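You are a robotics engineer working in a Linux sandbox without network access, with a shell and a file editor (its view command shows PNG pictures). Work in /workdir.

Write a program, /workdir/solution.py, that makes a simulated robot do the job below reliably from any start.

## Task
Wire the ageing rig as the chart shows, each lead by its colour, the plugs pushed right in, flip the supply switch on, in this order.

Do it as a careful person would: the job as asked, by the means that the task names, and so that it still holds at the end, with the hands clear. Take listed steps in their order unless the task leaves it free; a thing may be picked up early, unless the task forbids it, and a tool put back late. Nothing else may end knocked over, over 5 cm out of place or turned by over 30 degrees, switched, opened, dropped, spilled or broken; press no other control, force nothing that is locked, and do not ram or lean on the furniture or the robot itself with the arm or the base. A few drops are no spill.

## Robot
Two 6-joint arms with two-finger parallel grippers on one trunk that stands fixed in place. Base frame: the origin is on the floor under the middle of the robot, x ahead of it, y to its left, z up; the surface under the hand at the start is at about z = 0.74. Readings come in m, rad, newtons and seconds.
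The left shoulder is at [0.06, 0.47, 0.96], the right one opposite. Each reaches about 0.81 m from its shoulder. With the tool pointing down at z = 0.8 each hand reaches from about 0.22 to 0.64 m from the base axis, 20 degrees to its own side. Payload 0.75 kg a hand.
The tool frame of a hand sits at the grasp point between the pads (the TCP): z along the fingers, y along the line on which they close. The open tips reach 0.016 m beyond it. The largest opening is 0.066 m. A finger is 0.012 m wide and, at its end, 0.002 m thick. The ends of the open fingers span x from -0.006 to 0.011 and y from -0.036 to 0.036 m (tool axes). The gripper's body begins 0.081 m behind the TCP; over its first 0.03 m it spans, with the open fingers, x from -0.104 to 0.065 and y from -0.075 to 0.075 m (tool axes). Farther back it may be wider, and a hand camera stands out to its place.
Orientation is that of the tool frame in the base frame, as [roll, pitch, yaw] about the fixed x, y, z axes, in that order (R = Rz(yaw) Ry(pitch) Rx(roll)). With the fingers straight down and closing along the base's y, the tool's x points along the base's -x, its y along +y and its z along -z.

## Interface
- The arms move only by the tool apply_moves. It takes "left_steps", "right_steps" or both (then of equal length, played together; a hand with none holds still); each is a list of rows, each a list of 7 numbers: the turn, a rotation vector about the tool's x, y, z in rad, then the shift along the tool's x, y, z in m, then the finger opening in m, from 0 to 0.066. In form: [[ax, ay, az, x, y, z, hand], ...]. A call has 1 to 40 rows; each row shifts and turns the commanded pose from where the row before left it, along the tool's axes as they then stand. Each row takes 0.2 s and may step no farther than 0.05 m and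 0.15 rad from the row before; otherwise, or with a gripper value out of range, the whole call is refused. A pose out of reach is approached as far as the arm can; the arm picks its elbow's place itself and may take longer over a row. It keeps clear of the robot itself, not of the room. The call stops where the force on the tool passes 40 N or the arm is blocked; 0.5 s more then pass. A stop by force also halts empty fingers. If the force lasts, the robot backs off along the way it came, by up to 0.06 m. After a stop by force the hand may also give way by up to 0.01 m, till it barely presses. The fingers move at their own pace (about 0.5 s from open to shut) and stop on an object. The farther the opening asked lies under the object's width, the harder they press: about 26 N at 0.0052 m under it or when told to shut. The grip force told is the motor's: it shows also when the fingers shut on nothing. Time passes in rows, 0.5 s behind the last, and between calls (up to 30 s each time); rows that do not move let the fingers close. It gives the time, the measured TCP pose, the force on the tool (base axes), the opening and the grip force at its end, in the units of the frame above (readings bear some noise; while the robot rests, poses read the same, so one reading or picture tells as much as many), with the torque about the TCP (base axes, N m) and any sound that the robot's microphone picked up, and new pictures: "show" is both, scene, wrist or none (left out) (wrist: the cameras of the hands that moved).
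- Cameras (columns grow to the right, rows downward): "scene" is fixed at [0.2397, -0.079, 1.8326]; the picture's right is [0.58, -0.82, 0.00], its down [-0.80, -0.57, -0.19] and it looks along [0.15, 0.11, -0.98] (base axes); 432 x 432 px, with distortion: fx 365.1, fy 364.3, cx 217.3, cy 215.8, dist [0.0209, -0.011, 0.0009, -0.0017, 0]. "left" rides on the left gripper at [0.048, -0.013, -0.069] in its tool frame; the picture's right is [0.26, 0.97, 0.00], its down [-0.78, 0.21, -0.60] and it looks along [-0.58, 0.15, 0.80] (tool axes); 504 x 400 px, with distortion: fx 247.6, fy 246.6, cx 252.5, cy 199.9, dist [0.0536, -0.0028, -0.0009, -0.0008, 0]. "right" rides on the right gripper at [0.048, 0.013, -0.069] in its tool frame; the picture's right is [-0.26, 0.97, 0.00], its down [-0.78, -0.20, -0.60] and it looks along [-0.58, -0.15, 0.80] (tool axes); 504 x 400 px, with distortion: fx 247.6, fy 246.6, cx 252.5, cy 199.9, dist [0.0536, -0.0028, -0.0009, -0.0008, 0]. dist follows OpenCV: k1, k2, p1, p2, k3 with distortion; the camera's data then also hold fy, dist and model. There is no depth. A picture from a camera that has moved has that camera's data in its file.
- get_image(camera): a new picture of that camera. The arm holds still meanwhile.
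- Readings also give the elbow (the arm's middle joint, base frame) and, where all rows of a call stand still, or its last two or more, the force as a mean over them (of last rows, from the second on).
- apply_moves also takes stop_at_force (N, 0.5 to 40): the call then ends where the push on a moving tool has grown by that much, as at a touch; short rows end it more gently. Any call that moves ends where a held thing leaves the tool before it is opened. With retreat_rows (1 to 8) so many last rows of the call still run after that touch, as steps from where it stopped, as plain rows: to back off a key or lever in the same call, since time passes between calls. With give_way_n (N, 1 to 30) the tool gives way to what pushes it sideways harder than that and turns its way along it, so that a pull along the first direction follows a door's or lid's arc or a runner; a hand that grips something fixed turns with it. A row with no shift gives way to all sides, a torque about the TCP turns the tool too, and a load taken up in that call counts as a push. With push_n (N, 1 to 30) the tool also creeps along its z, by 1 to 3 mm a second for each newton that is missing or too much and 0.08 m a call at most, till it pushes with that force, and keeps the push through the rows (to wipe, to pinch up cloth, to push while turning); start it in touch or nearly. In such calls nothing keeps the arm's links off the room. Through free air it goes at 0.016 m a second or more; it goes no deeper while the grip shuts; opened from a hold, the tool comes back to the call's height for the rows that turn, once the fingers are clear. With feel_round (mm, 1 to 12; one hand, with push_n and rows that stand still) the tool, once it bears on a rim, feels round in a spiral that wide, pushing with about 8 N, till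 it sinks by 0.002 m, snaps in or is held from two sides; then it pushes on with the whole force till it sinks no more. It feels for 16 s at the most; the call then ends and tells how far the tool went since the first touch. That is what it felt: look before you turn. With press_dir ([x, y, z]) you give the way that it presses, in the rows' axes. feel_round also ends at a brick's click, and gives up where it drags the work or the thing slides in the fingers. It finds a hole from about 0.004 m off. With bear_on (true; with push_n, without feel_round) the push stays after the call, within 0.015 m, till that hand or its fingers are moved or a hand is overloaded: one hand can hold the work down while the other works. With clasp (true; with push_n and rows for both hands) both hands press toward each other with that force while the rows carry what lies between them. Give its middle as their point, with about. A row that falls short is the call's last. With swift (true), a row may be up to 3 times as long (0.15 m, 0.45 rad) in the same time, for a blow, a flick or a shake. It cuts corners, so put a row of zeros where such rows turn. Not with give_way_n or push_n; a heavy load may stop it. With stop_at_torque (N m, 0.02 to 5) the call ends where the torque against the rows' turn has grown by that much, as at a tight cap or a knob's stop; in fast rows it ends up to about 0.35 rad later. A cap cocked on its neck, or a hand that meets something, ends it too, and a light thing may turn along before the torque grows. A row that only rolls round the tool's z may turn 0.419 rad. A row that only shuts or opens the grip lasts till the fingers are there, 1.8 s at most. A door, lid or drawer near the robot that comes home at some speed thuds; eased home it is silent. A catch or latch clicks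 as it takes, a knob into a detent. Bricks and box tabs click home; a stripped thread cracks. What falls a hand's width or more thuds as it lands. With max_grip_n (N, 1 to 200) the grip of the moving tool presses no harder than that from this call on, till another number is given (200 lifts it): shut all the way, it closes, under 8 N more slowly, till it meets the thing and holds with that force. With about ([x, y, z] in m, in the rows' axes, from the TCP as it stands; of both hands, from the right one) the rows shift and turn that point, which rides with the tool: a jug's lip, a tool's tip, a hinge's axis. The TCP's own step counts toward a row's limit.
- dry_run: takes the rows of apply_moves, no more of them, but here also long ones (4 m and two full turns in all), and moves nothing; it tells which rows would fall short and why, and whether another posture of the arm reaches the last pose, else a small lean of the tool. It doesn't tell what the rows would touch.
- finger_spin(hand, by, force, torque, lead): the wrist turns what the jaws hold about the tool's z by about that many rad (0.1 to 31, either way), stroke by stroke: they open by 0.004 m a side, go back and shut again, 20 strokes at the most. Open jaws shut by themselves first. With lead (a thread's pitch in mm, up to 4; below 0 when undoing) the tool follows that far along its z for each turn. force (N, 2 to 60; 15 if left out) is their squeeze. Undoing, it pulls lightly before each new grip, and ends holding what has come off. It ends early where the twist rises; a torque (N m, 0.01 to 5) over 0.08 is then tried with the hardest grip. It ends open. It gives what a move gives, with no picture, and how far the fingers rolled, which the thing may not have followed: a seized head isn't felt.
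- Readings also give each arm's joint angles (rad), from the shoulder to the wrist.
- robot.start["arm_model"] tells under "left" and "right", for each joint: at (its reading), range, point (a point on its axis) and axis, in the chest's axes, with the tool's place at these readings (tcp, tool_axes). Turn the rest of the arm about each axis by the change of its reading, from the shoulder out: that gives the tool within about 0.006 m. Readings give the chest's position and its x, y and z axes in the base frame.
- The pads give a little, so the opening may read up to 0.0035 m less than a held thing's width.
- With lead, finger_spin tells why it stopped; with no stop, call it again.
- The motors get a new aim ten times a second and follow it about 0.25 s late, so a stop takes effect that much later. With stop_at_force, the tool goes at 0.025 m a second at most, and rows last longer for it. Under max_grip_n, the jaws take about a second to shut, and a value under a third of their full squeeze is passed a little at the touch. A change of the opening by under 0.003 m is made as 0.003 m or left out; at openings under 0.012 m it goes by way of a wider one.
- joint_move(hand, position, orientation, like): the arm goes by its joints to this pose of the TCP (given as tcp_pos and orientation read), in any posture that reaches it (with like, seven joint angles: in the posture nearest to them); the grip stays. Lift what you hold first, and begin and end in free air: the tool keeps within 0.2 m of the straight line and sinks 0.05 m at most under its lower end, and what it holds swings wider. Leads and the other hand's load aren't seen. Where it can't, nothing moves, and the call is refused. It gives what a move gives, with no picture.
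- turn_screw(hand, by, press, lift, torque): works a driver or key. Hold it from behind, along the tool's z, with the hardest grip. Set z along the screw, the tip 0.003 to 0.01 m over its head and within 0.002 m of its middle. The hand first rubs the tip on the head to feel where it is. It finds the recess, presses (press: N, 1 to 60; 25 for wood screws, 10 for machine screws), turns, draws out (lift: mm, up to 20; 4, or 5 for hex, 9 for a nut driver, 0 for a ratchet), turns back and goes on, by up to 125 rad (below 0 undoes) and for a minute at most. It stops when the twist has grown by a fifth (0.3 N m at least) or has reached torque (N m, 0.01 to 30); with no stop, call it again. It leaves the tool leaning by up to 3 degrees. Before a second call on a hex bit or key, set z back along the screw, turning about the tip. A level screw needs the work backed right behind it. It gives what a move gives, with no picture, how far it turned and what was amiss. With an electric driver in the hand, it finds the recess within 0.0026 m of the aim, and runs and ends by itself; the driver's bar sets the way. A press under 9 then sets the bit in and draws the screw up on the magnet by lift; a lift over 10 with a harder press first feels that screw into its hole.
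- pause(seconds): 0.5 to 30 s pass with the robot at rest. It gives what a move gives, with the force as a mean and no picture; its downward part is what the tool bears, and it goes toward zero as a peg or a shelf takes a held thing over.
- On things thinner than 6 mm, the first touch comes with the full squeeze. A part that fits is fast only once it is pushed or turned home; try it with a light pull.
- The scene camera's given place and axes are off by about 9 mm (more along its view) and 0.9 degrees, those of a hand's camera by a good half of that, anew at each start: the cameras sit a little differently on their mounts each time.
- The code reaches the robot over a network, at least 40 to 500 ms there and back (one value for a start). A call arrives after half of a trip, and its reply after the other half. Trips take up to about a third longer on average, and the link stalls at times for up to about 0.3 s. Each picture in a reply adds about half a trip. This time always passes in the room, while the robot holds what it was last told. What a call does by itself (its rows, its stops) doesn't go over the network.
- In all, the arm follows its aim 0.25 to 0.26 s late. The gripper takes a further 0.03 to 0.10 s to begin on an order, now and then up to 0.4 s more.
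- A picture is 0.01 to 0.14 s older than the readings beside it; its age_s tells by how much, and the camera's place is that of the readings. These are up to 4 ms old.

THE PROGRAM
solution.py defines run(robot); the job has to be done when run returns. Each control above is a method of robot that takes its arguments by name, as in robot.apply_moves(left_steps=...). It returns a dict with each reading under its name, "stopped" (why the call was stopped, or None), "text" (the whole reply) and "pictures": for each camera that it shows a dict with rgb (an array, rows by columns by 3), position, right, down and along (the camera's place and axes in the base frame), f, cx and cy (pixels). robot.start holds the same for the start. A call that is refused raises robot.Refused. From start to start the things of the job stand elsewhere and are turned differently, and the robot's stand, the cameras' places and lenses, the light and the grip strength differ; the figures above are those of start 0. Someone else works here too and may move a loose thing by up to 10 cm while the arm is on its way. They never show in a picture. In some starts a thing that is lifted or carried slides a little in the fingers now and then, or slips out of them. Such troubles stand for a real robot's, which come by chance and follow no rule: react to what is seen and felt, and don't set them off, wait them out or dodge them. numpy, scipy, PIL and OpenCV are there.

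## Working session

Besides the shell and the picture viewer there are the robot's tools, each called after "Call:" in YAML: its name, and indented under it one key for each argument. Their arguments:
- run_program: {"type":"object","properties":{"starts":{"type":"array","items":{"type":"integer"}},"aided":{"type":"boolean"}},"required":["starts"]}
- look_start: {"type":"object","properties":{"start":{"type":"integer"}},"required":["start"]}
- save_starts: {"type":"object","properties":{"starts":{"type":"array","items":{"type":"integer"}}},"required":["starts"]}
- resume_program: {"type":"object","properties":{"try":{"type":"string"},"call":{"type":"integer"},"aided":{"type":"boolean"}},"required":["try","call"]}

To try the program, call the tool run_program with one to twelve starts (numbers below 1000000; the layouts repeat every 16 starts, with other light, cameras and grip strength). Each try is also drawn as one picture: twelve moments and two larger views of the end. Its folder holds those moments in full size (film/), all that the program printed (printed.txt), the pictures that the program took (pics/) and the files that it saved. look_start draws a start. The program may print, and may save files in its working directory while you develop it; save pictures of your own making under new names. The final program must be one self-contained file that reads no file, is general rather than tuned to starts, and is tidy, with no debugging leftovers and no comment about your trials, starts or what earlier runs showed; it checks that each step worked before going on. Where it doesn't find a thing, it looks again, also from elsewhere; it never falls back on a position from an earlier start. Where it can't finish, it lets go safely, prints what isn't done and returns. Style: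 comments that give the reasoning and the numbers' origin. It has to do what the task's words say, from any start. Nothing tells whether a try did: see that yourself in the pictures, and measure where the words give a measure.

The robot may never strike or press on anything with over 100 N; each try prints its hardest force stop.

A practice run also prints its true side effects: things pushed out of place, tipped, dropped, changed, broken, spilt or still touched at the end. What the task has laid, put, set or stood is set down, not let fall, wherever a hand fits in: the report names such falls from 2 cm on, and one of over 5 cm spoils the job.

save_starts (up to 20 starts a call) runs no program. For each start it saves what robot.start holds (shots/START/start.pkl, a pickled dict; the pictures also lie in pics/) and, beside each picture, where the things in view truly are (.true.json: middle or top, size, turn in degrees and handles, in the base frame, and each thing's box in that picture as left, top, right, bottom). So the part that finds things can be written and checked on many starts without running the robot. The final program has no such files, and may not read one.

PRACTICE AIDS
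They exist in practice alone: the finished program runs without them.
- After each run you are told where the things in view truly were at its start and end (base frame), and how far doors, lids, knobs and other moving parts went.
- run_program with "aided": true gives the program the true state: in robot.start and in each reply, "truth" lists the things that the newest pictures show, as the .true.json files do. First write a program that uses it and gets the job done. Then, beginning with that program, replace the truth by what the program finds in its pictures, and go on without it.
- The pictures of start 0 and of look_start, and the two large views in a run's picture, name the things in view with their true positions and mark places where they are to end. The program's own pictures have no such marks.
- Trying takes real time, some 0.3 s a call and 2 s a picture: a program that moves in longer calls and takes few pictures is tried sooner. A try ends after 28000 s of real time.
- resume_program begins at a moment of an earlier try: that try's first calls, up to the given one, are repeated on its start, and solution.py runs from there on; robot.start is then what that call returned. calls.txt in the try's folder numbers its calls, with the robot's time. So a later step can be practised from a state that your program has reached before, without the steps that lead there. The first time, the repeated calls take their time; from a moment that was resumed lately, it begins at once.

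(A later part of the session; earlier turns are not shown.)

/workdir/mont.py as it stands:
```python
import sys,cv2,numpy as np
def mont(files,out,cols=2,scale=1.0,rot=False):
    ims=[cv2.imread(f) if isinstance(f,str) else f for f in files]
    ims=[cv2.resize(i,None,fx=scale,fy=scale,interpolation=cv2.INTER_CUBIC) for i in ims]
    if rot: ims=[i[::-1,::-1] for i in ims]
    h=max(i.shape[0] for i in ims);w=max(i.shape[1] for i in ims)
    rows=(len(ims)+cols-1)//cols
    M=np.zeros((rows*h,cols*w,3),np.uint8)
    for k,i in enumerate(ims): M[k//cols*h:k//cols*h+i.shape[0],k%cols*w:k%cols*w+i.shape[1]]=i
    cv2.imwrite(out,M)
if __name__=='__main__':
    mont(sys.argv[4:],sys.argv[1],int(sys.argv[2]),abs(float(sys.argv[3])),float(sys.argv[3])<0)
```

```bash
cd /workdir; cat src/70_job.py
```

```text
# ---------------------------------------------------------------- handling plugs

class Mishap(Exception):
    """A step went wrong in a way that another try can mend."""


def go(arm, *goals, **options):
    if not arm.move(*goals, **options):
        raise Mishap(f"a move fell short ({arm.reply['stopped'] or 'out of reach'})")


def risen(arm, height=0.1):
    """The hand's pose, raised till its fingers are above all leads."""
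    hand = arm.hand()
    return shifted(hand, max(height - hand[2, 3], 0) * Z)


def lower(arm, hand):
    """Come straight down to a pose. Each move corrects the one before, to within 1 mm."""
    for height in (18, 5, 0):
        go(arm, shifted(hand, height * MM * Z), step=0.012)
    if norm(gap(arm.hand(), hand)[:3]) > MM:
        go(arm, hand)


def shut(arm, widths):
    """Shut the fingers, without leaning on the table, and check what they hold by its width."""
    arm.send([arm.q], grip=0, rest=3)
    if not widths[0] < arm.opening < widths[1]:
        raise Mishap(f"the fingers shut to {arm.opening / MM:.1f} mm")


PLUG_WIDTHS, CABLE_WIDTHS = (9.5 * MM, 13.5 * MM), (0.7 * MM, 6 * MM)
CARRY_HEIGHT = 54 * MM  # passes over the seated plugs' cables, yet a slip is a fall of under 5 cm


def lift_out(arm, plug, back):
    """Draw the plug that was just taken back along the table, and lift it to be carried."""
    backed = shifted(arm.hand(), -back * plug[:3, 0])
    go(arm, shifted(backed, 5 * MM * Z), shifted(backed, (CARRY_HEIGHT - PLUG_RADIUS) * Z), step=0.012)


def lay_down(arm, hand):
    """Carry what is held on a level to above this pose of the hand, set it down and let go."""
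    go(arm, shifted(hand, (arm.hand() - hand)[2, 3] * Z), step=0.02)
    go(arm, shifted(hand, 6 * MM * Z), step=0.015)
    go(arm, shifted(hand, 1.5 * MM * Z))
    let_go(arm)


def let_go(arm):
    """Open only as far as needed, so as not to catch a neighbour, and rise clear. Fingers that
    are held back by a lead come down again and turn to unwind it."""
    arm.send([arm.q], grip=max(arm.opening + 8 * MM, 14 * MM), rest=2)
    low = arm.hand()
    for turn in (0, 0.7, -0.7, 1.4, -1.4):
        hand = shifted(low, 3 * MM * Z, turn * Z)
        if turn == 0 or has_room(hand, arm.grip, []):
            if arm.move(hand, shifted(hand, max(0.1 - hand[2, 3], 0) * Z), step=0.02):
                return


def push(arm, goal, point, direction, forces):
    """Press along the straight line through the hand's pose goal, at a point, and tell whether
    something snapped. Each step is a force (N) and a radius by which the aim circles. The joints
    are springs, so each is aimed ahead by its share of the load; plain moves would press askew."""
    free = np.where(np.linalg.solve(arm.jacobian(arm.q), np.r_[direction, 0, 0, 0]) > 0, LAG_FORTH, LAG_BACK)
    trim = 0.0  # makes up for the hand's rising under the load

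    def aim(force, aside=0.0):
        hand = arm.hand()
        depth = (hand - goal)[:3, 3] @ direction + MM
        q = arm.joints_for(shifted(goal, depth * direction + trim * Z + aside), arm.q)
        if q is None:
            raise Mishap("the push leads out of reach")
        ahead, across = (arm.jacobian(q).T @ np.r_[way, np.cross(point - hand[:3, 3], way)]
                         for way in (direction, np.cross(Z, direction)))
        torques = force * ahead
        # Beyond 8 N m the first joint trails so far that the robot takes the arm for blocked.
        # The rest of the force is then applied along the arm.
        torques -= across * (torques[0] - np.clip(torques[0], -8, 8)) / across[0]
        return q + free + torques / STIFFNESS

    snapped = False
    for force, radius in forces:
        target = aim(force)
        circle = [aim(force, radius * (0.6 * np.sin(angle) * Y - np.cos(angle) * Z))
                  for angle in np.radians(range(0, 361, 45)) if radius]
        done = arm.send([(arm.q + arm.lag + target) / 2, *circle, target], rest=1)
        snapped = arm.heard("snap")
        note("push", force, radius, gap(goal, arm.hand()) * 1e3, arm.force)
        if snapped or not done:
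            break
        if force > 3:
            trim = np.clip(trim - 0.5 * (arm.hand() - goal)[2, 3], -3 * MM, 3 * MM)
    arm.send([arm.q + arm.lag / 2, arm.q], rest=1)
    return snapped or arm.heard("snap")


# Plugs snap home at 15 to 20 N. The first steps are gentle, to let the pin centre itself.
PLUG_PUSH = [(force, 0) for force in (3, 6, 10, 15, 19, 22)]
WRIGGLE = [(18, 2 * MM), (21, 3.5 * MM)]


def insert(arm, socket, colour, hold, failures):
    """Carry the held plug to its socket and push it in."""
    home, hand = hand_when_home(arm, socket, hold), arm.hand()
    if home is None:
        raise Mishap("this grip doesn't reach the socket")
    go(arm, shifted(hand, min(-0.085 - hand[0, 3], 0) * X),
       shifted(home, -0.065 * X + (CARRY_HEIGHT - SOCKET_HEIGHT) * Z), step=0.025)

    # The plug may have slid or tipped in the fingers, so measure how it sits now.
    view = arm.look(shifted(home, -0.045 * X + 4 * MM * Z), step=0.012)
    if arm.opening < PLUG_WIDTHS[0]:
        raise Mishap("the plug has slipped out of the fingers")
    plug, contrast = fit_plug([LeadView(view)], colour, view.hand @ hold, (1.5, 0.4, 2, 0, 8, 1), in_hand=True)
    slide = gap(view.hand @ hold, plug)
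    note("hold", contrast, slide * 1e3, arm.opening)
    home = hand_when_home(arm, socket, held(view.hand, plug))
    if home is None or slide[0] < -5 * MM or contrast < 0.3:
        raise Mishap("the plug doesn't sit right in the fingers")

    # A pin that comes in high jams sooner than one that comes in low. A new try aims a little differently.
    home = shifted(home, (-0.3, 1, -1.3)[failures % 3] * MM * Z)
    for before in (9, 4, 0.5, -3):  # the hole's mouth is about 3 mm deep
        go(arm, shifted(home, -(PIN_LENGTH + before * MM) * X), step=0.008, rest=1)
        note("enter", before, gap(home, arm.hand())[:3] * 1e3)
    if not push(arm, home, SOCKETS[socket], X, PLUG_PUSH + WRIGGLE):
        # A plug that is let go barely in falls out. If it sticks again, a new grip may get it home.
        if failures == 0 or (home - arm.hand())[0, 3] > PIN_LENGTH / 2:
            raise Mishap("the plug didn't snap in")


def leave_socket(arm):
    arm.send([], grip=22 * MM, rest=3)
    arm.move(shifted(arm.hand(), -0.04 * arm.hand()[:3, 2]), step=0.02)


def standing_out(arm, socket, colour, aside):
    """How far a plug of this colour stands out of the socket beyond its seat; None if there is none."""
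    above = max((posture(SOCKETS[socket] + [-0.035, aside, 0.06], 0, 15, -arm.sign * roll) for roll in (0, 10, 20, 30)),
                key=lambda hand: min(arm.ease(hand), 0.1))
    sight = LeadView(arm.look(risen(arm, 0.085), above, grip=WIDE_OPEN))
    fits = [fit_plug([sight], colour, shifted(seated(socket), -out * X), (2, 1, 0, 0, 0, 2)) for out in (0, 6 * MM)]
    plug, contrast = max(fits, key=lambda fit: fit[1])
    # From here a plug that is home seems this much deeper than it is, to within 0.8 mm.
    out = (seated(socket) - plug)[0, 3] + (0.65 if colour == "white" else 1.75) * MM
    note("standing", socket, contrast, out * 1e3)
    return out if contrast > 0.25 else None  # an empty socket gives under 0.2


def press_home(arm, socket, out):
    """Take a plug that sticks part of the way in its socket, and push it the rest."""
    plug = lying((0, 0), 0)
    home = hand_when_home(arm, socket, held(hand_at(arm, plug, 22, 0, 0, MM), plug))
    if home is None:
        raise Mishap("the socket is out of reach")
    hand = shifted(home, -out * X)
    go(arm, risen(arm), shifted(hand, 0.04 * Z), grip=22 * MM)
    lower(arm, hand)
    shut(arm, PLUG_WIDTHS)
    push(arm, home, SOCKETS[socket], X, PLUG_PUSH[1:] + WRIGGLE[:1])
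    leave_socket(arm)


# ---------------------------------------------------------------- the supply switch

KNOB_HEIGHT, KNOB_TRAVEL = 80 * MM, 16 * MM


def find_knob(arm):
    """The middle of the red knob on the supply's top."""
    top = grid(np.array([0.01, 0.1, KNOB_HEIGHT]), 0.5 * MM * Y, 0.5 * MM * X, 140, 120)
    for y, tilt in ((0.145, 25), (0.13, 30), (0.16, 20)):
        sight = LeadView(arm.look(risen(arm, 0.13), posture([-0.01, y, 0.14], 0, tilt), grip=WIDE_OPEN))
        red = (sight.label(top) == COLOURS.index("red")).astype(np.uint8)
        count, blobs, sizes, _ = cv2.connectedComponentsWithStats(red)
        areas = sizes[1:, cv2.CC_STAT_AREA] * 0.25
        note("knob", areas)
        if count > 1 and areas.max() > 80:  # mm2; the pilot lamp beside it is much smaller
            return top[blobs == 1 + areas.argmax()].mean(axis=0)
    raise Stuck("the supply switch was not found")


def switch_on(arm):
    """Slide the knob to its right, where the top says ON, with the inside of a finger."""
    for attempt in range(4):
        knob = find_knob(arm)
        note("knob", knob)
        # Its slot is centred over OUT. The picture is good to about 1 mm.
        if knob[1] < SOCKETS["OUT"][1] - KNOB_TRAVEL / 2 + (0.5 + attempt) * MM:
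            return
        if attempt < 3:
            hand = shifted(hand_at(arm, frame(knob), 35, 0, 0, KNOB_HEIGHT - 4 * MM), -9 * MM * Y)
            try:
                go(arm, shifted(hand, 0.035 * Z), grip=40 * MM)
                lower(arm, hand)
                go(arm, shifted(hand, -4 * MM * Y), step=2 * MM)
                # It clicks at 4 N, a little short of its end.
                push(arm, hand, knob, -Y, [(force, 0) for force in (1, 2, 3, 4, 5, 7, 9 + 2 * attempt)])
                arm.move(shifted(arm.hand(), 6 * MM * Y))
            except Mishap as mishap:
                print(f"supply switch: {mishap}")
    raise Stuck("the supply switch didn't go over")


# ---------------------------------------------------------------- the job

class Job:
    def __init__(self, robot):
        self.left, self.right = self.arms = Arm(robot, "left"), Arm(robot, "right")
        self.working = self.right  # the arm that isn't parked
        self.chart = {}
        self.done = set()                              # sockets with their plug right in
        self.loose = {colour: [] for colour in COLOURS}  # where loose plugs were last seen
        self.failures = Counter()
        self.in_doubt = False

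    def park(self, arm):
        side = posture(np.array([0.3, 0.33 * arm.sign, 0.98]) - arm.origin, 0, -15)
        return any(arm.move(risen(arm, 0.15), side, grip=WIDE_OPEN) for _ in range(2))

    def use(self, arm):
        """One arm works at a time while the other waits at its side."""
        if arm is not self.working:
            if not self.park(self.working):
                raise Stuck(f"the {self.working.side} arm doesn't get out of the way")
            self.working = arm
        return arm

    def by_nearness(self, point):
        return sorted(self.arms, key=lambda arm: norm(carry(arm.base, arm.points[0]) - point))

    def mate(self, socket):
        return next(other for other, colour in self.chart.items() if colour == self.chart[socket] and other != socket)

    def open_ends(self, colour):
        return [socket for socket, its in self.chart.items() if its == colour and socket not in self.done]

    # ----- looking

    def remember(self, survey):
        for colour in COLOURS:
            if self.open_ends(colour):
                found = survey.plugs(colour)
                unseen = [plug for plug in self.loose[colour] if not survey.shows(plug)
                          and all(norm(gap(plug, other)[:3]) > 15 * MM for other in found)]
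                self.loose[colour] = (found + unseen)[:len(self.open_ends(colour))]

    def overlook(self, arm, x=-0.2):
        """Look over this arm's half of the table."""
        spans = (-0.07, 0.04, 0.15) if arm is self.left else (-0.16, -0.25, -0.34, -0.43)
        self.use(arm)
        self.remember(Survey([arm.look(risen(arm), posture([x, y, 0.2], 0, -15), grip=WIDE_OPEN) for y in spans],
                             self.done))
        note("loose", {c: [(p[:2, 3].round(3), round(bearing(p[:3, 0]))) for p in ps] for c, ps in self.loose.items()})

    def search(self):
        """Look over the table, from other places each time, till a plug for some socket is known."""
        for x, arm in itertools.product((-0.2, -0.26, -0.17), sorted(self.arms, key=lambda a: a is not self.working)):
            self.overlook(arm, x)
            if any(self.loose[colour] for colour in COLOURS if self.open_ends(colour)):
                return
        raise Stuck("no more loose plugs are to be seen")

    def survey(self, arm, plug):
        """Three views of a plug and its cable from above, 24 degrees apart. They all lean toward
        the shoulder as far as the arm's reach requires."""
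        spot = carry(plug, -0.02 * X)
        spot[0] = min(spot[0], -0.07)
        axis = heading(bearing(carry(arm.base, arm.points[0]) - spot) + 90)
        hands = max(([shifted(posture(spot, 0, tilt, roll), 0, lean * axis) @ frame([0.015, 0, -0.135])
                      for tilt, roll in ((-10, 12), (-10, -12), (11, 0))] for lean in np.radians((0, 8, 16, 24, 32))),
                    key=lambda hands: min(0.03, *map(arm.ease, hands)))
        self.use(arm)
        survey = Survey([arm.look(risen(arm), hand, grip=WIDE_OPEN) for hand in hands], self.done)
        self.remember(survey)
        return survey

    # ----- choosing

    def pairs(self):
        """The loose plug for each open socket, as far as known: a lead's left plug goes left."""
        plugs = {}
        for colour, loose in self.loose.items():
            plugs.update(min((list(zip(sockets, loose)) for sockets in itertools.permutations(self.open_ends(colour))),
                             key=lambda pairs: sum((SOCKETS[socket][1] - plug[1, 3]) ** 2 for socket, plug in pairs)))
        return plugs

    def choose(self):
        """The socket to do next, and its plug."""
        if not self.pairs():
            self.search()
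        plugs = self.pairs()
        order = best_order(plugs, {socket: self.mate(socket) for socket in self.chart}, self.done, self.failures)
        note("order", *order)
        return order[0], plugs[order[0]]

    # ----- wiring

    def take(self, arm, colour, plug, hand, opening, widths):
        """Grip a plug or its cable. A last look from just above, in the posture of the grip,
        corrects the aim and shows whether the plug is still there. Gives its pose."""
        view = arm.look(risen(arm), shifted(hand, 0.08 * Z), shifted(hand, 0.055 * Z), grip=opening)
        seen, contrast = fit_plug([LeadView(view)], colour, plug, (1.5, 1.5, 0, 0, 0, 2))
        note("take", contrast, gap(plug, seen) * 1e3)
        if widths is PLUG_WIDTHS:
            if contrast < 0.25 or norm(gap(plug, seen)[:3]) > 5 * MM:
                raise Mishap("the plug is no longer where it was")
            hand, plug = seen @ inv(plug) @ hand, seen
        lower(arm, hand)
        note("down", gap(hand, arm.hand()) * 1e3, arm.force)
        shut(arm, widths)
        return plug

    def connect(self, socket, plug, moves):
        """One try to bring a plug into its socket or, where other leads or the arms' reach
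        don't allow that, to a better place. Gives the plug's new pose if it is still loose."""
        colour, failures = self.chart[socket], self.failures[socket]
        # The farther arm presses less well, so it doesn't get every try.
        pushers = self.by_nearness(SOCKETS[socket])[:2 - failures % 2]
        able = [arm for arm in pushers if grip_to_insert(arm, plug, socket, 20 * MM, []) is not None]
        near = [arm for arm in self.by_nearness(plug[:3, 3]) if arm.ease(posture(plug[:3, 3] - 0.03 * X, 0, 20)) > 0]
        arm = able[0] if able else near[failures % len(near)] if near else self.by_nearness(plug[:3, 3])[0]
        survey = self.survey(arm, plug)
        found = min(survey.plugs(colour), key=lambda other: norm(gap(plug, other)[:3]), default=None)
        if found is None:
            self.loose[colour] = [other for other in self.loose[colour] if other is not plug]
            raise Mishap("the plug is no longer where it was")
        if norm(gap(plug, found)[:3]) > 35 * MM:
            return self.pairs().get(socket)
        plug, contrast = fit_plug(survey.sights, colour, found, (2, 2, 0, 0, 0, 8))
        around = Surroundings(survey, colour, plug)
        opening = around.opening_for(plug)
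        note("connect", socket, arm.side, plug[:3, 3], bearing(plug[:3, 0]), contrast, opening, len(around.tail))
        keep("around", around)
        hand = grip_to_insert(arm, plug, socket, opening, self.done) if arm in pushers and opening > 17 * MM else None
        if hand is None:
            return self.move_aside(arm, around, socket, pushers, moves)

        plug = self.take(arm, colour, plug, hand, opening, PLUG_WIDTHS)
        start = arm.hand()
        try:
            lift_out(arm, plug, around.way_out())
            insert(arm, socket, colour, held(start, shifted(plug, 0.5 * MM * Z)), failures)
        except Mishap:
            if arm.opening > CABLE_WIDTHS[0]:
                backed = shifted(arm.hand(), min(-0.07 - arm.hand()[0, 3], 0) * X)
                arm.move(backed, shifted(backed, (CARRY_HEIGHT - PLUG_RADIUS + start[2, 3] - backed[2, 3]) * Z), step=0.012)
                lay_down(arm, shifted(start, 2 * MM * Z - around.way_out() * plug[:3, 0]))
            raise
        leave_socket(arm)
        self.loose[colour] = [other for other in self.loose[colour] if norm(gap(plug, other)[:3]) > 10 * MM]
        self.settle(socket, arm)
        return None

    def move_aside(self, arm, around, socket, pushers, moves):
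        """Take a plug, or else its cable, where the fingers find room, and lay it down where an
        arm can take it for its socket. Gives its new pose."""
        colour, plug = self.chart[socket], around.plug
        anchor = carry(seated(self.mate(socket)), -SHOULDER * X) if self.mate(socket) in self.done else None
        # Each handle with its width, the least opening that gets round it, and the fingers' height.
        handles = [(plug, PLUG_WIDTHS, 17 * MM, 1.2 * MM)] + [(piece, CABLE_WIDTHS, 13 * MM, 0) for piece in around.tail[1:]]
        for handle, widths, least, clearance in sorted(handles, key=lambda h: max(h[2] - around.opening_for(h[0]), 0)):
            opening = max(around.opening_for(handle), least)
            # A gap that is too tight is risked only after other tries have failed.
            if opening - around.opening_for(handle) > (2 + 6 * self.failures[socket]) * MM:
                break
            hands = [hand for turn in (0, np.pi) for hand in grips(
                arm, shifted(handle, 0, turn * Z), opening, self.done, clearance, (22, 8, -10, -25), (0, 15, -15))]
            for place in around.places(handle, socket, anchor, (15 + 10 * moves) * MM)[:400] if hands else []:
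                # The pusher has to reach the plug even if it comes to rest 12 mm farther off.
                if any(grip_to_insert(pusher, shifted(place, -pusher.sign * 12 * MM * Y), socket, 24 * MM, self.done)
                       is not None for pusher in pushers):
                    for hand in hands:
                        there = place @ inv(plug) @ hand
                        if can_come_down(arm, there, opening, self.done):
                            note("aside", widths, opening, gap(plug, handle), place[:3, 3], bearing(place[:3, 0]))
                            self.take(arm, colour, plug, hand, opening, widths)
                            if handle is plug:
                                lift_out(arm, plug, around.way_out())
                            else:  # a plug that is drawn by its cable stays low, to come out from under others
                                go(arm, shifted(hand, 10 * MM * Z))
                            lay_down(arm, there)
                            return place
        raise Mishap("no free grip on the plug or its cable is within reach")

    def settle(self, socket, arm=None):
        """Look at a socket, push a plug that stands out of it right in, and note the outcome."""
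        near = self.by_nearness(SOCKETS[socket])[0]
        self.done.discard(socket)
        tolerance = 1.1 * MM  # a plug that has left its catch stands out by 2.5 mm or more
        for aside in MM * np.array([0, 12, -12, 0]):
            out = standing_out(self.use(arm or near), socket, self.chart[socket], aside)
            if out is not None and out < tolerance:
                self.done.add(socket)
                return
            if out is not None:
                arm, tolerance, self.in_doubt = self.use(near), 1.6 * MM, True
                press_home(arm, socket, out)
        raise Mishap(f"the plug isn't in socket {socket}")

    def attempt(self, socket, step, *arguments):
        try:
            return step(socket, *arguments)
        except Mishap as mishap:
            print(f"{self.chart[socket]} lead to {socket}: {mishap}")
            self.failures[socket] += 1
            if self.working.grip == 0:
                let_go(self.working)
            return None

    def inspect(self):
        """Look at every plug that was put in: work on one lead can tug another's plug loose
        without a sound. If any had to be pressed, look again."""
        for _ in range(2):
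            self.in_doubt = self.left.popped = self.right.popped = False
            for socket in sorted(self.done, key=lambda name: -self.working.sign * SOCKETS[name][1]):
                self.attempt(socket, self.settle)
            if not self.in_doubt:
                return

    def wire(self):
        while len(self.done) < len(self.chart):
            if self.failures.total() >= 25:
                raise Stuck("too many tries have failed")
            socket, plug = self.choose()
            for moves in range(5):
                plug = self.attempt(socket, self.connect, plug, moves)
                if plug is None:
                    break
            else:
                self.failures[socket] += 1
            if self.left.popped or self.right.popped or len(self.done) == len(self.chart):
                self.inspect()

    def run(self):
        calibrate(self.use(self.left))
        self.chart = read_chart(self.left)
        self.overlook(self.left)
        calibrate(self.use(self.right))
        self.overlook(self.right)
        self.wire()
        switch_on(self.use(self.left))


def run(robot):
    job = Job(robot)
    try:
        job.run()
        print("All five leads are in as the chart shows, and the supply is on.")
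    except (Stuck, robot.Refused) as reason:
        missing = ", ".join(socket for socket in SOCKETS if socket not in job.done) or "none"
        print(f"Not finished: {reason}. Sockets not wired: {missing}. The supply is not switched on.")
    job.park(job.working)
```

```bash
cd /workdir; cat src/60_plan.py
```

```text
# ---------------------------------------------------------------- planning grips and places

def lattice(corners, counts):
    """Points all through a solid with eight corners, given in block()'s order."""
    shares = np.array(list(itertools.product(*(np.linspace(0, 1, count) for count in counts))))
    weights = np.prod(abs(shares[:, None] - list(itertools.product((1, 0), repeat=3))), axis=2)
    return weights @ corners


# The gripper's body from the robot's description, its camera, and a finger, in the tool frame.
HAND_POINTS = np.r_[lattice(block((-104, 65), (-75, 75), (-81, -111)), (9, 9, 2)),
                    lattice(block((30, 70), (-30, 30), (-64, -81)), (3, 3, 2))]
FINGER_POINTS = lattice(FINGER, (9, 3, 5))
# What the hand keeps out of, with some mm to spare: the boxes, the lamps that stand on the
# last one, and the chart behind them.
KEEP_OUT = [block((-3, 90), (-505, 195), (-50, 76)), block((58, 90), (-485, -275), (0, 156)),
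            block((98, 500), (-900, 900), (0, 900))]


def has_room(hand, opening, taken):
    """Whether the hand keeps clear of the rig, the plugs in it and, but for its fingers, the table."""
    body = carry(hand, HAND_POINTS)
    finger = FINGER_POINTS + opening / 2 * Y
    points = np.r_[body, carry(hand, finger), carry(hand, finger * [1, -1, 1])]
    solids = KEEP_OUT + [SOCKETS[socket] + block((-38, 0), (-9, 9), (-50, 9)) for socket in taken]
    return body[:, 2].min() > 30 * MM and not any(
        ((points > solid[0]) & (points < solid[-1])).all(axis=1).any() for solid in solids)


def hand_at(arm, handle, tilt, roll, opening, clearance):
    """The hand's pose with its fingers' ends astride a handle (a plug or a piece of cable) and
    their lowest corner this far above the table. Positive roll leans it toward its shoulder."""
    hand = posture(np.zeros(3), bearing(handle[:3, 0]), tilt, -arm.sign * roll)
    ends = carry(hand, np.r_[FINGER[:2] + opening / 2 * Y, FINGER[:2] - opening / 2 * Y])
    place = carry(handle, -MM * X) - ends.mean(axis=0)
    return shifted(hand, [place[0], place[1], clearance - ends[:, 2].min()])


def hand_when_home(arm, socket, hold):
    """The hand's pose at which a plug with this pose in it is home, or None where the arm
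    cannot take that. A round plug may go in rolled, which lengthens the arm's reach."""
    options = []
    for roll in (0, 10, -10, 20, 30):
        hand = seated(socket) @ twist([0, 0, 0, np.radians(-arm.sign * roll), 0, 0]) @ inv(hold)
        ease = arm.ease(hand)
        if ease > 0.04 and has_room(hand, 2 * PLUG_RADIUS, []):
            options.append((min(ease, 0.2) - 0.004 * abs(roll), hand))
    return max(options, key=lambda option: option[0])[1] if options else None


def grips(arm, handle, opening, taken, clearance=1.2 * MM, tilts=(22, 18, 30), rolls=(0, 10, -10)):
    """The hand's poses that can take a handle from above, the best first. A tilt of 22 degrees
    keeps the gripper's body off the lamps when the plug goes in."""
    for tilt, roll in itertools.product(tilts, rolls):
        hand = hand_at(arm, handle, tilt, roll, opening, clearance)
        if can_come_down(arm, hand, opening, taken):
            yield hand


def can_come_down(arm, hand, opening, taken):
    return has_room(hand, opening, taken) and arm.ease(hand) > 0 and arm.ease(shifted(hand, 0.05 * Z)) > -0.05


def grip_to_insert(arm, plug, socket, opening, taken):
    """A grip on a loose plug that also serves to push it into its socket, or None."""
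    return next((hand for hand in grips(arm, plug, opening, taken)
                 if hand_when_home(arm, socket, held(hand, plug)) is not None), None)


def held(hand, plug):
    """A plug's pose in a hand that has shut on it: the fingers centre and align it."""
    hold = inv(hand) @ plug
    axis = hold[:3, 0] * [1, 0, 1] / norm(hold[[0, 2], 0])
    return frame(hold[:3, 3] * [1, 0, 1], np.c_[axis, Y, np.cross(axis, Y)])


LEAD_LENGTH = 0.41  # between the plugs' sleeves
LEAD_SPAN = 0.37    # it is too stiff to be pulled straighter than this


class Surroundings:
    """A loose plug with the cable behind it and all other parts of leads near it."""

    def __init__(self, survey, colour, plug):
        self.survey, self.plug = survey, plug
        points, indices = survey.cloud(plug[:3, 3])
        own = (indices == COLOURS.index(colour)) & (points[:, 2] < 18 * MM)  # what is higher hangs over it
        self.tail = trace_tail(plug, points[own])
        itself = (abs(carry(inv(plug), points) + 5 * MM * X) < [0.025, 0.01, 1]).all(axis=1)
        for piece in self.tail:
            itself |= (abs(carry(inv(piece), points)) < [0.008, 0.006, 1]).all(axis=1)
        self.others = points[~(own & itself)]

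    def room_beside(self, handle, half_length, above=-1.0):
        """How far to either side of a handle no other lead lies or hangs."""
        points = abs(carry(inv(handle), self.others[self.others[:, 2] > above]))
        return np.sort(np.r_[points[points[:, 0] < half_length, 1], [0.05] * 3])[2]  # two may be stray

    def opening_for(self, handle):
        """The widest useful opening at which the fingers' ends (12 by 2 mm) come down freely. A
        lead that came between them would be carried along and pulled out of its socket."""
        return min(2 * (self.room_beside(handle, 9 * MM) - 2.5 * MM), 24 * MM)

    def way_out(self):
        """How far the plug has to be drawn back before it is lifted, to leave behind what lies on its nose."""
        return (22 if self.room_beside(self.plug @ frame(17 * MM * X), 9 * MM) < 8 * MM else 6) * MM

    def places(self, handle, socket, anchor, least):
        """Poses to lay the plug down in, the best first: near but at least this far away, free
        of other leads, facing the rig and within the lead's length of its other end."""
        options = []
        for x, y, degrees in itertools.product(np.arange(-0.22, -0.06, 0.015), np.arange(-0.5, 0.2, 0.015),
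                                               range(-75, 76, 15)):
            place = lying((x, y), degrees)
            if anchor is not None and norm(carry(place, -SHOULDER * X) - anchor) > LEAD_SPAN:
                continue
            way = gap(handle, place @ inv(self.plug) @ handle)
            length = norm(way[:2])
            # The cable swings about a point some 0.13 m behind the plug. Any other turn springs back.
            swing = np.arctan(carry(inv(self.plug), place[:3, 3])[1] / 0.13)
            cost = (length + 3 * max(least - length, 0) + 0.08 * abs(way[5] - swing)
                    + 0.0002 * abs(degrees) + 0.1 * abs(y - SOCKETS[socket][1]))
            if length < 0.12 and self.survey.shows(place):
                path = lying(handle[:3, 3] + way[:3] / 2, bearing(way))
                cost -= 8 * min(self.room_beside(place, 28 * MM), 26 * MM)
                cost += 8 * max(8 * MM - self.room_beside(path, length / 2, above=12 * MM), 0)
            else:
                cost -= 8 * 14 * MM  # unseen ground counts as fairly free
            options.append((cost, place))
        return [place for _, place in sorted(options, key=lambda option: option[0])]


# ---------------------------------------------------------------- the order of the plugs

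def cable_route(a, b):
    """Roughly the bow in which a lead lies between two plugs, as a cubic curve."""
    ends = [carry(plug, -23 * MM * X) for plug in (a, b)]
    bulge = 0.6 * np.sqrt(max(LEAD_LENGTH ** 2 - norm(ends[0] - ends[1]) ** 2, 0.01))
    t = np.linspace(0, 1, 60)[:, None]
    return ((1 - t) ** 3 * ends[0] + 3 * t * (1 - t) ** 2 * (ends[0] - bulge * a[:3, 0])
            + 3 * t * t * (1 - t) * (ends[1] - bulge * b[:3, 0]) + t ** 3 * ends[1])


def best_order(plugs, mates, done, failures):
    """The order in which to bring these loose plugs to their sockets so that as few as possible
    lie under a cable when their turn comes. Short ways and untroubled sockets come early."""

    def pose(socket, is_in):
        if is_in:
            return seated(socket)
        # A plug that has not been seen lies beside its mate, most likely.
        return plugs[socket] if socket in plugs else shifted(
            plugs.get(mates[socket], seated(mates[socket])), 0.075 * np.sign(SOCKETS[socket] - SOCKETS[mates[socket]]))

    @functools.cache
    def cover(socket, end, end_is_in, mate_is_in):
        route = cable_route(pose(end, end_is_in), pose(mates[end], mate_is_in))[:30]  # this end's half
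        doubt = 0.025 if end_is_in or mate_is_in else 0.015
        return np.exp(-(norm((route - plugs[socket][:3, 3])[:, :2], axis=1).min() / doubt) ** 2)

    @functools.cache
    def strain(socket):
        """What speaks against a lead's first end going here. A lead that is laid across itself
        curls up, and one that is spread wide drags its other plug about."""
        span = SOCKETS[socket] - pose(mates[socket], False)[:3, 3]
        spread = span[1] * np.sign(SOCKETS[socket] - SOCKETS[mates[socket]])[1]
        return 3 * (spread < 0.015) + 5 * max(norm(span) - 0.28, 0)

    @functools.cache
    def rest(taken):
        options = []
        for socket in sorted(plugs.keys() - taken):
            cost, order = rest(taken | {socket})
            cost += sum(cover(socket, end, end in taken, mates[end] in taken) for end in mates if end != socket)
            cost += 0 if mates[socket] in taken else strain(socket)
            # The supply's lead comes first, or a neighbour that is linked with it drags it far off.
            cost += len(order) * (0.05 * norm(plugs[socket][:3, 3] - SOCKETS[socket])
                                  + 1.5 * (failures[socket] // 2) - 2 * (socket in ("OUT", "IN")))
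            options.append((cost, [socket] + order))
        return min(options, default=(0, []))

    return rest(frozenset(done))[1]
```

```bash
cd /workdir; cat src/50_leads.py; cat dev.py; ls runs; ls runs/010* | head -30
```

```text
# ---------------------------------------------------------------- finding the leads

def lathed(*profile):
    """Points on a solid of revolution about x, from pairs of x and radius in mm."""
    return MM * np.array([[x, radius * np.cos(angle), radius * np.sin(angle)]
                          for x, radius in profile for angle in np.radians(range(0, 360, 10))])


# A plug, measured in pictures. Its frame sits in the middle of its body, with x along the pin.
PLUG_RADIUS, SHOULDER, PIN_LENGTH, CABLE_RADIUS = 6.5 * MM, 13 * MM, 10 * MM, 2 * MM
BODY = lathed((13, 5.2), (11.5, 6.4), (-10, 6.4), (-13, 5.2))
SLEEVE = lathed((-13, 4), (-23, 2.6))
# The supply, the dimmer and the lamps' box.
BOXES = [block((0, 84), span, (0, 72)) for span in ((81, 190), (-215, 35), (-500, -260))]
# The table before the rig, at the height of a lying plug's axis.
TABLE_RASTER = 1.5 * MM
TABLE = grid(np.array([-0.34, -0.65, PLUG_RADIUS]), TABLE_RASTER * Y, TABLE_RASTER * X, 670, 235)
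# What a pixel shows if it isn't a lead.
BARE, HIDDEN = len(COLOURS), len(COLOURS) + 1


def lying(at, degrees):
    """A plug that lies flat on the table."""
    return twist([at[0], at[1], PLUG_RADIUS, 0, 0, np.radians(degrees)])


def seated(socket):
    return frame(SOCKETS[socket] - SHOULDER * X)


def bearing(direction):
    return np.degrees(np.arctan2(direction[1], direction[0]))


class LeadView:
    """A view with each pixel sorted as part of a lead, bare or hidden."""

    def __init__(self, view):
        self.view, rgb = view, cv2.GaussianBlur(view.rgb, (0, 0), 0.7)
        fingers = view.covered(view.finger(1)) | view.covered(view.finger(-1))
        boxes = [view.covered(box) for box in BOXES]
        table = ~(fingers | np.any(boxes, axis=0))
        neutral = np.median(rgb[table], axis=0)
        self.tints = tint(rgb, neutral)
        self.brightness = ((rgb + 10) / (neutral + 10)).mean(axis=2)

        # White shows as 1.45 to 1.8 times the brightness of the table around it, but for a shaded rim.
        grey = table & (abs(self.tints) < 0.15)
        around = cv2.blur(grey * self.brightness, (71, 71)) / (cv2.blur(grey * 1.0, (71, 71)) + 1e-6)
        index = colour_index(self.tints, 0.45)
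        index[grown(grey & (self.brightness > 1.17 * around), 1) & (index < 0)] = COLOURS.index("white")
        self.labels = np.where(index < 0, BARE, index).astype(np.uint8)
        self.labels[fingers | boxes[1] & (index == COLOURS.index("blue"))] = HIDDEN

    def label(self, points, labels=None):
        return cv2.remap(self.labels if labels is None else labels, self.view.project(points).astype(np.float32),
                         None, cv2.INTER_NEAREST, borderValue=HIDDEN)

    def amount(self, colour):
        """How much each pixel looks like this lead: about 1 more on it than beside it."""
        if colour == "white":
            return (2 * self.brightness * np.clip(1 - abs(self.tints), 0, 1)).astype(np.float32)
        ratio = self.tints / TINTS[colour]
        return np.clip(ratio.real - abs(ratio.imag), 0, 1.1).astype(np.float32)


def outline(view, plug):
    """Points of a plug's visible outline, one a mm, with outward steps of 1 mm in the picture."""
    per_mm = MM / view.pixel_size(plug[:3, 3])
    near_finger = view.covered(view.finger(-view.arm.sign, 0.35), 1)
    points, steps = [], []
    for part, other in ((BODY, SLEEVE), (SLEEVE, BODY)):
        pixels = view.project(carry(plug, part)).astype(np.float32)
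        ring = cv2.convexHull(pixels, returnPoints=False)[:, 0]
        ring = np.r_[ring, ring[0]]
        edges = np.diff(pixels[ring], axis=0)
        run = np.r_[0, np.cumsum(norm(edges, axis=1))]
        hidden = near_finger | view.covered(carry(plug, other), 0)
        for place in np.interp(np.arange(0, run[-1] - 0.01, per_mm), run, range(len(run))):
            k = int(place)
            point = part[ring[k]] + (place - k) * (part[ring[k + 1]] - part[ring[k]])
            column, row = (pixels[ring[k]] + (place - k) * edges[k]).round().astype(int)
            if 0 <= row < hidden.shape[0] and 0 <= column < hidden.shape[1] and not hidden[row, column]:
                points.append(point)
                steps.append(edges[k, ::-1] * [1, -1] * per_mm / norm(edges[k]))
    return np.reshape(points, (-1, 3)), np.reshape(steps, (-1, 2))


def fit_plug(sights, colour, plug, spread, in_hand=False):
    """The pose near a guess at which the plug's outline lies best on the edges of its colour,
    and the mean contrast along it. spread is how far the guess may be off: mm along the
    plug's axes, then degrees about them. The search narrows a cloud of candidates."""
    spread = np.r_[MM * np.array(spread[:3]), np.radians(spread[3:])]
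    amounts = [sight.amount(colour) for sight in sights]
    random, middle, scatter = np.random.default_rng(0), np.zeros(6), np.eye(6)
    finest = max(0.6, 1.2 * sights[0].view.pixel_size(plug[:3, 3]) / MM)
    for reach in np.geomspace(2.5, finest, 14):
        tries = middle + random.normal(size=(300, 6)) @ np.linalg.cholesky(scatter).T
        poses, contrasts = plug @ twist(tries * spread), [np.zeros((300, 1))]
        for sight, amount in zip(sights, amounts):
            points, steps = outline(sight.view, plug @ twist(middle * spread))
            if len(points):
                pixels = sight.view.project(points @ poses[:, :3, :3].mT + poses[:, None, :3, 3])
                inner, outer = (cv2.remap(amount, (pixels + way * reach * steps).astype(np.float32), None,
                                          cv2.INTER_LINEAR, borderMode=cv2.BORDER_REPLICATE) for way in (-1, 1))
                # In the fingers' shade white is barely lighter or darker than the table behind it.
                contrasts.append(np.tanh(2.5 * abs(inner - outer) if in_hand and colour == "white" else inner - outer))
        contrasts = np.hstack(contrasts)
        best = np.argsort((tries ** 2).sum(axis=1) / 2 - contrasts.sum(axis=1))[:25]
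        middle, scatter = tries[best].mean(axis=0), np.cov(tries[best].T) + 0.4 * scatter
    return plug @ twist(middle * spread), contrasts[best].mean()


def plug_pattern(degrees):
    """A plug from above: its colour counts on the body and the start of the cable, and counts
    against it beside and before the body."""
    offsets = grid(-20 * (X + Y), Y, X, 41, 41) * TABLE_RASTER / MM
    along, aside = offsets @ heading(degrees), abs(offsets @ heading(degrees + 90))
    body = (abs(along) < 12) & (aside > 2) & (aside < 5.5)
    tail = (along < -14) & (along > -29) & (aside < 1.6)
    free = (abs(along) < 14) & (abs(aside - 10) < 1.5) | (abs(along - 21) < 4) & (aside < 6)
    return (0.7 * body / body.sum() + 0.3 * tail / tail.sum() - free / free.sum()).astype(np.float32)


class Survey:
    """What some views from above show of the leads on the table."""

    def __init__(self, views, taken):
        self.sights = [LeadView(view) for view in views]
        maps = []
        for sight in self.sights:
            labels = sight.labels.copy()
            for socket in taken:
                labels[sight.view.covered(carry(seated(socket), np.r_[BODY, SLEEVE]), 1)] = HIDDEN
            maps.append(sight.label(TABLE, labels))
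        self.maps = np.array(maps)

    def shows(self, plug):
        """Whether some view would show all of a plug that lay here."""
        return any((sight.label(carry(plug, BODY)[None]) != HIDDEN).all() for sight in self.sights)

    def plugs(self, colour):
        """The rough poses of the loose plugs of a colour, the plainest first."""
        own = (self.maps == COLOURS.index(colour)).sum(axis=0)
        bare = (self.maps == BARE).sum(axis=0)
        # Where other things hide the table in every view, the colour is as likely as not.
        share = ((own + 0.1) / (own + bare + 0.2)).astype(np.float32)
        thick = cv2.erode(share, cv2.getStructuringElement(cv2.MORPH_ELLIPSE, (7, 7))) > 0.3
        thick &= cv2.blur((own > 0) * 1.0, (13, 13)) > 0.2
        windows = np.lib.stride_tricks.sliding_window_view(np.pad(share, 20), (41, 41))[thick]
        headings = range(-180, 180, 10)
        scores = np.tensordot(windows, [plug_pattern(degrees) for degrees in headings], ([1, 2], [1, 2]))
        places, found = TABLE[thick], []
        while scores.max(initial=0) > 0.5:  # a plug in full view scores 0.7 to 0.9
            place, turn = np.unravel_index(scores.argmax(), scores.shape)
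            found.append(lying(places[place], headings[turn]))
            scores[(abs(carry(inv(found[-1]), places)) < [0.032, 0.009, 1]).all(axis=1)] = 0
        return found

    def cloud(self, spot):
        """Points on the leads within 0.13 m of a spot, and their colours' indices. A point
        counts where two views show one colour and none shows bare ground. That leaves a
        streak of 20 mm or so upright through each cable, whose middle is its height."""
        ground = grid(spot * [1, 1, 0] - 0.13 * (X + Y), 1.5 * MM * Y, 1.5 * MM * X, 174, 174)
        heights = np.arange(-8, 65, 4) * MM
        labels = np.array([[sight.label(ground + height * Z) for height in heights] for sight in self.sights])
        possible = (labels != BARE).all(axis=0) & (ground[..., 0] < 0)
        points, indices = [], []
        for index in range(len(COLOURS)):
            filled = possible & ((labels == index).sum(axis=0) >= 2)
            columns = filled.sum(axis=0) >= 2
            filled = filled[:, columns]
            points.append(ground[columns] + np.outer(heights @ filled / filled.sum(axis=0), Z))
            indices += [index] * len(points[-1])
        return np.vstack(points), np.array(indices)


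def trace_tail(plug, points):
    """Poses along the cable behind a plug, 6 mm apart, from the points of its colour."""
    at, way, tail = carry(plug, -22 * MM * X), plug[:3, 0], []
    for _ in range(18):
        # A crossing cable may hide a step or two.
        for step in (6 * MM, 12 * MM, 18 * MM):
            near = points[norm((points - at + step * way)[:, :2], axis=1) < 4.5 * MM]
            if len(near) >= 4:
                break
        else:
            break
        way = heading(bearing(at - near.mean(axis=0) + 4 * MM * way))
        at = near.mean(axis=0)
        tail.append(lying(at, bearing(way)))
    return tail


# ======== development wrapper: logging only
import pickle, builtins, traceback, time, sys
LOG = []
_out = open('out.txt', 'w')
np.set_printoptions(precision=4, suppress=True, linewidth=200)
def dbg(*a): builtins.print(len(LOG) - 1, *a, file=_out, flush=True)
class Spy:
    def __init__(s, robot):
        s.r, s.start, s.Refused = robot, robot.start, robot.Refused
        s.keep(robot.start, 'start', None)
    def keep(s, r, tag, side):
        e = {k: v for k, v in r.items() if k != 'pictures'}
        e['pictures'] = {k: dict(v, rgb=cv2.imencode('.png', v['rgb'])[1]) for k, v in r.get('pictures', {}).items()}
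        e['tag'], e['side'] = tag, side
        e['cal'] = {a.side: (a.origin, a.unknowns, a.lag) for a in ARMS}
        LOG.append(e)
    def apply_moves(s, **kw):
        r = s.r.apply_moves(**kw)
        f = sys._getframe(1); names = []
        while f and f.f_code.co_name != 'run':
            if f.f_code.co_name not in ('send', 'move', 'look'): names.append(f.f_code.co_name)
            f = f.f_back
        s.keep(r, '<'.join(names[:2]), 'left' if 'left_steps' in kw else 'right')
        LOG[-1]['kw'] = kw
        extra = [l for l in r['text'].splitlines() if not l.startswith(('left', 'right', 'chest', 'clock', 'picture'))]
        if r['stopped'] or any('heard' in l or 'reach' in l for l in extra): dbg('  !!', r['clock'], r['stopped'], [l[:150] for l in extra])
        return r
    def __getattr__(s, n): return getattr(s.r, n)
ARMS = []
_init = Arm.__init__
def _init2(self, *a): _init(self, *a); ARMS.append(self)
Arm.__init__ = _init2
_run = run
def run(robot):
    try: _run(Spy(robot))
    except Exception:
        dbg(traceback.format_exc()); builtins.print(traceback.format_exc()[-600:])
    finally: pickle.dump(LOG, open('log.pkl', 'wb'))
def note(*a): dbg('t%.0f' % LOG[-1]['clock'], *[np.round(x, 3 if np.max(np.abs(x), initial=0) < .6 else 1) if isinstance(x, np.ndarray) else round(float(x), 4) if isinstance(x, (float, np.floating)) else x for x in a])
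def keep(name, o): LOG[-1][name] = {k: v for k, v in vars(o).items() if k != 'survey'}
def print(*a): dbg('PRINT', *a); builtins.print(*a)
002_start19
003_start1
003_start19
004_start19
005_start1
005_start19
005_start2
005_start4
006_start1
006_start11
006_start13
006_start4
006_start6
006_start9
007_start1
007_start4
007_start9
008_start1
008_start2
008_start3
008_start5
008_start6
008_start8
009_start1
009_start12
009_start14
009_start2
009_start4
009_start5
009_start7
009_start8
010_start16
010_start19
010_start20
010_start22
010_start23
010_start24
010_start25
010_start26
010_start27
010_start29
010_start30
010_start31
runs/010_start16:
calls.txt
film
film.png
log.pkl
out.txt
pics
printed.txt
solution.py

runs/010_start19:
calls.txt
film
film.png
log.pkl
out.txt
pics
printed.txt
solution.py

runs/010_start20:
calls.txt
film
film.png
log.pkl
out.txt
pics
printed.txt
solution.py
```

```bash
cd /workdir; cat off.py d2.py d3.py tl.py
```

```text
"""offline helpers: load src, replay logged replies"""
import pickle,glob,sys,time,copy
src=''.join(open(f).read() for f in sorted(glob.glob('/workdir/src/*.py')))
open('/tmp/sol_all.py','w').write(src)
exec(compile(src,'/tmp/sol_all.py','exec'))
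from mont import mont
def note(*a): print(*a)
def keep(*a): pass
np.set_printoptions(precision=4, suppress=True, linewidth=170)
ORG=np.array([.532,.105,.74])
class Fake:
    def __init__(s,start): s.start=start
def log(run): return pickle.load(open(f'runs/{run}/log.pkl','rb'))
def shot(n): return pickle.load(open(f'shots/{n}/start.pkl','rb'))
def view_of(arm,e):
    arm.read(e); return View(arm,e['pictures'][arm.side]['rgb'])
def bgr(a): return np.ascontiguousarray(np.clip(a,0,255).astype(np.uint8)[...,::-1]) if a.ndim==3 else cv2.cvtColor(np.clip(a,0,255).astype(np.uint8),cv2.COLOR_GRAY2BGR)
def log2(run):
    L=log(run)
    return L
def rgb_of(e,cam=None):
    r=e['pictures'][cam or e['side']]['rgb']
    return r if r.ndim==3 else cv2.imdecode(r,1)
def arms_of(L):
    st=dict(L[0]);return {s:Arm(Fake(st),s) for s in ('left','right')}
def view_at(L,A,i,cal=None):
    e=L[i];a=A[e['side']];c=L[i if cal is None else cal]['cal'][a.side]
    a.origin=c[0];a.adopt(c[1]);a.read(e);return View(a,rgb_of(e))
def sheet(L,I,out='v/a.png',cols=4,scale=.8):
    ims=[]
    for i in I:
        if L[i]['side'] in L[i]['pictures']:
            im=bgr(rgb_of(L[i])[::-1,::-1]);cv2.putText(im,f"{i} {L[i]['tag']}",(5,25),0,.7,(0,255,255),2);ims.append(im)
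    mont(ims,out,cols,scale)
PAL=np.array([[0,0,255],[0,220,255],[0,200,0],[255,60,0],[255,255,255],[110,110,110],[0,0,0]],np.uint8)
def plot_around(a,size=400,R=.13):
    a=a if isinstance(a,dict) else vars(a)
    im=np.full((size,size,3),60,np.uint8);c=a['plug'][:3,3];k=size/2/R
    px=lambda p:(int(size/2-(p[1]-c[1])*k),int(size/2-(p[0]-c[0])*k))
    cv2.line(im,px([0,1]),px([0,-1]),(200,200,200))
    for n,p in SOCKETS.items(): cv2.putText(im,n,px(p),0,.5,(255,255,255))
    for p in a['others']: cv2.circle(im,px(p),1,cv2.applyColorMap(np.uint8([[np.clip(p[2]*5000+30,0,255)]]),cv2.COLORMAP_JET)[0,0].tolist(),-1)
    cv2.polylines(im,[cv2.convexHull(np.array([px(p) for p in carry(a['plug'],np.r_[BODY,SLEEVE])]))],True,(255,255,255))
    for t in a['tail']: cv2.circle(im,px(t[:3,3]),2,(255,255,255))
    return im
from off import *
def topview(L,A,i,c,R=.13,n=330):
    v=view_at(L,A,i);k=2*R/n
    P=grid(np.array([c[0]+R,c[1]+R,.008]),-k*Y,-k*X,n,n)
    return bgr(v.sample(P))
if __name__=='__main__':
  ims=[]
  for run in sys.argv[1:]:
    L=log(run);A=arms_of(L);o=[]
    lines=[l.split() for l in open(f'runs/{run}/out.txt')]
    asides={int(w[0]):w for w in lines if len(w)>2 and w[2]=='aside'}
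    con={int(w[0]):w for w in lines if len(w)>2 and w[2]=='connect'}
    last=None
    for i,w in con.items():
        o.append(w[3]+('*' if i in asides else ''))
        if i in asides and w[3] not in('IN','OUT') :
            im=topview(L,A,i-1,L[i]['around']['plug'][:3,3]);cv2.putText(im,f"{run[9:]}:{i} {w[3]} {'T' if '0.0007' in asides[i][3] else 'P'}",(5,20),0,.6,(255,0,255),2);ims.append(im)
    print(run,*o[:30])
  mont(ims,'v/a.png',6,1)
from off import *
import re
num=lambda s:[float(x) for x in re.findall(r'-?\d+\.?\d*',s)]
for run in sys.argv[1:]:
    lines=[l for l in open(f'runs/{run}/out.txt') if ' connect ' in l or ' aside ' in l]
    for a,b,c in zip(lines,lines[1:],lines[2:]):
        if ' aside ' in b and a.split()[3]==c.split()[3] and a.split()[3] not in('IN','OUT'):
            p=num(a[a.index('['):]);q=num(c[c.index('['):]);m=num(b[b.index('['):])
            print(run[9:],a.split()[0],a.split()[3],'T%2.0f'%(1e3*np.hypot(*m[:2])),'want',np.round((np.array(m[6:8])-p[:2])*1e3),round(m[9]-p[3]),'miss',np.round((np.array(q[:2])-m[6:8])*1e3),round(q[3]-m[9]),'open',round(q[5]*1e3))
from off import *
for run in sys.argv[1:]:
    L=log(run);st={};out=[]
    for i,e in enumerate(L):
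        for t in e.get('truth',[]) if e['pictures'] else []:
            if t['name'].endswith('plug'):
                c=t['centre']-ORG
                for k,S in SOCKETS.items():
                    if abs(c[1]-S[1])<.006 and abs(c[2]-S[2])<.005 and c[0]>-.024:
                        o=round(-c[0]*1e3-15)
                        if k in st and abs(o-st[k][0])>=2 or k not in st and o>1: out.append(f"{k}:{st.get(k)}->{o}@{i}({e['tag'].split('<')[0]})")
                        st[k]=(o,i)
        if 'heard: pop' in e['text']: out.append(f"POP@{i}({e['tag']})")
        if e.get('stopped'): out.append(f"STOP@{i}({e['tag']}:{e['stopped'].split(':')[1][:25]})")
    print(run,*out)
```

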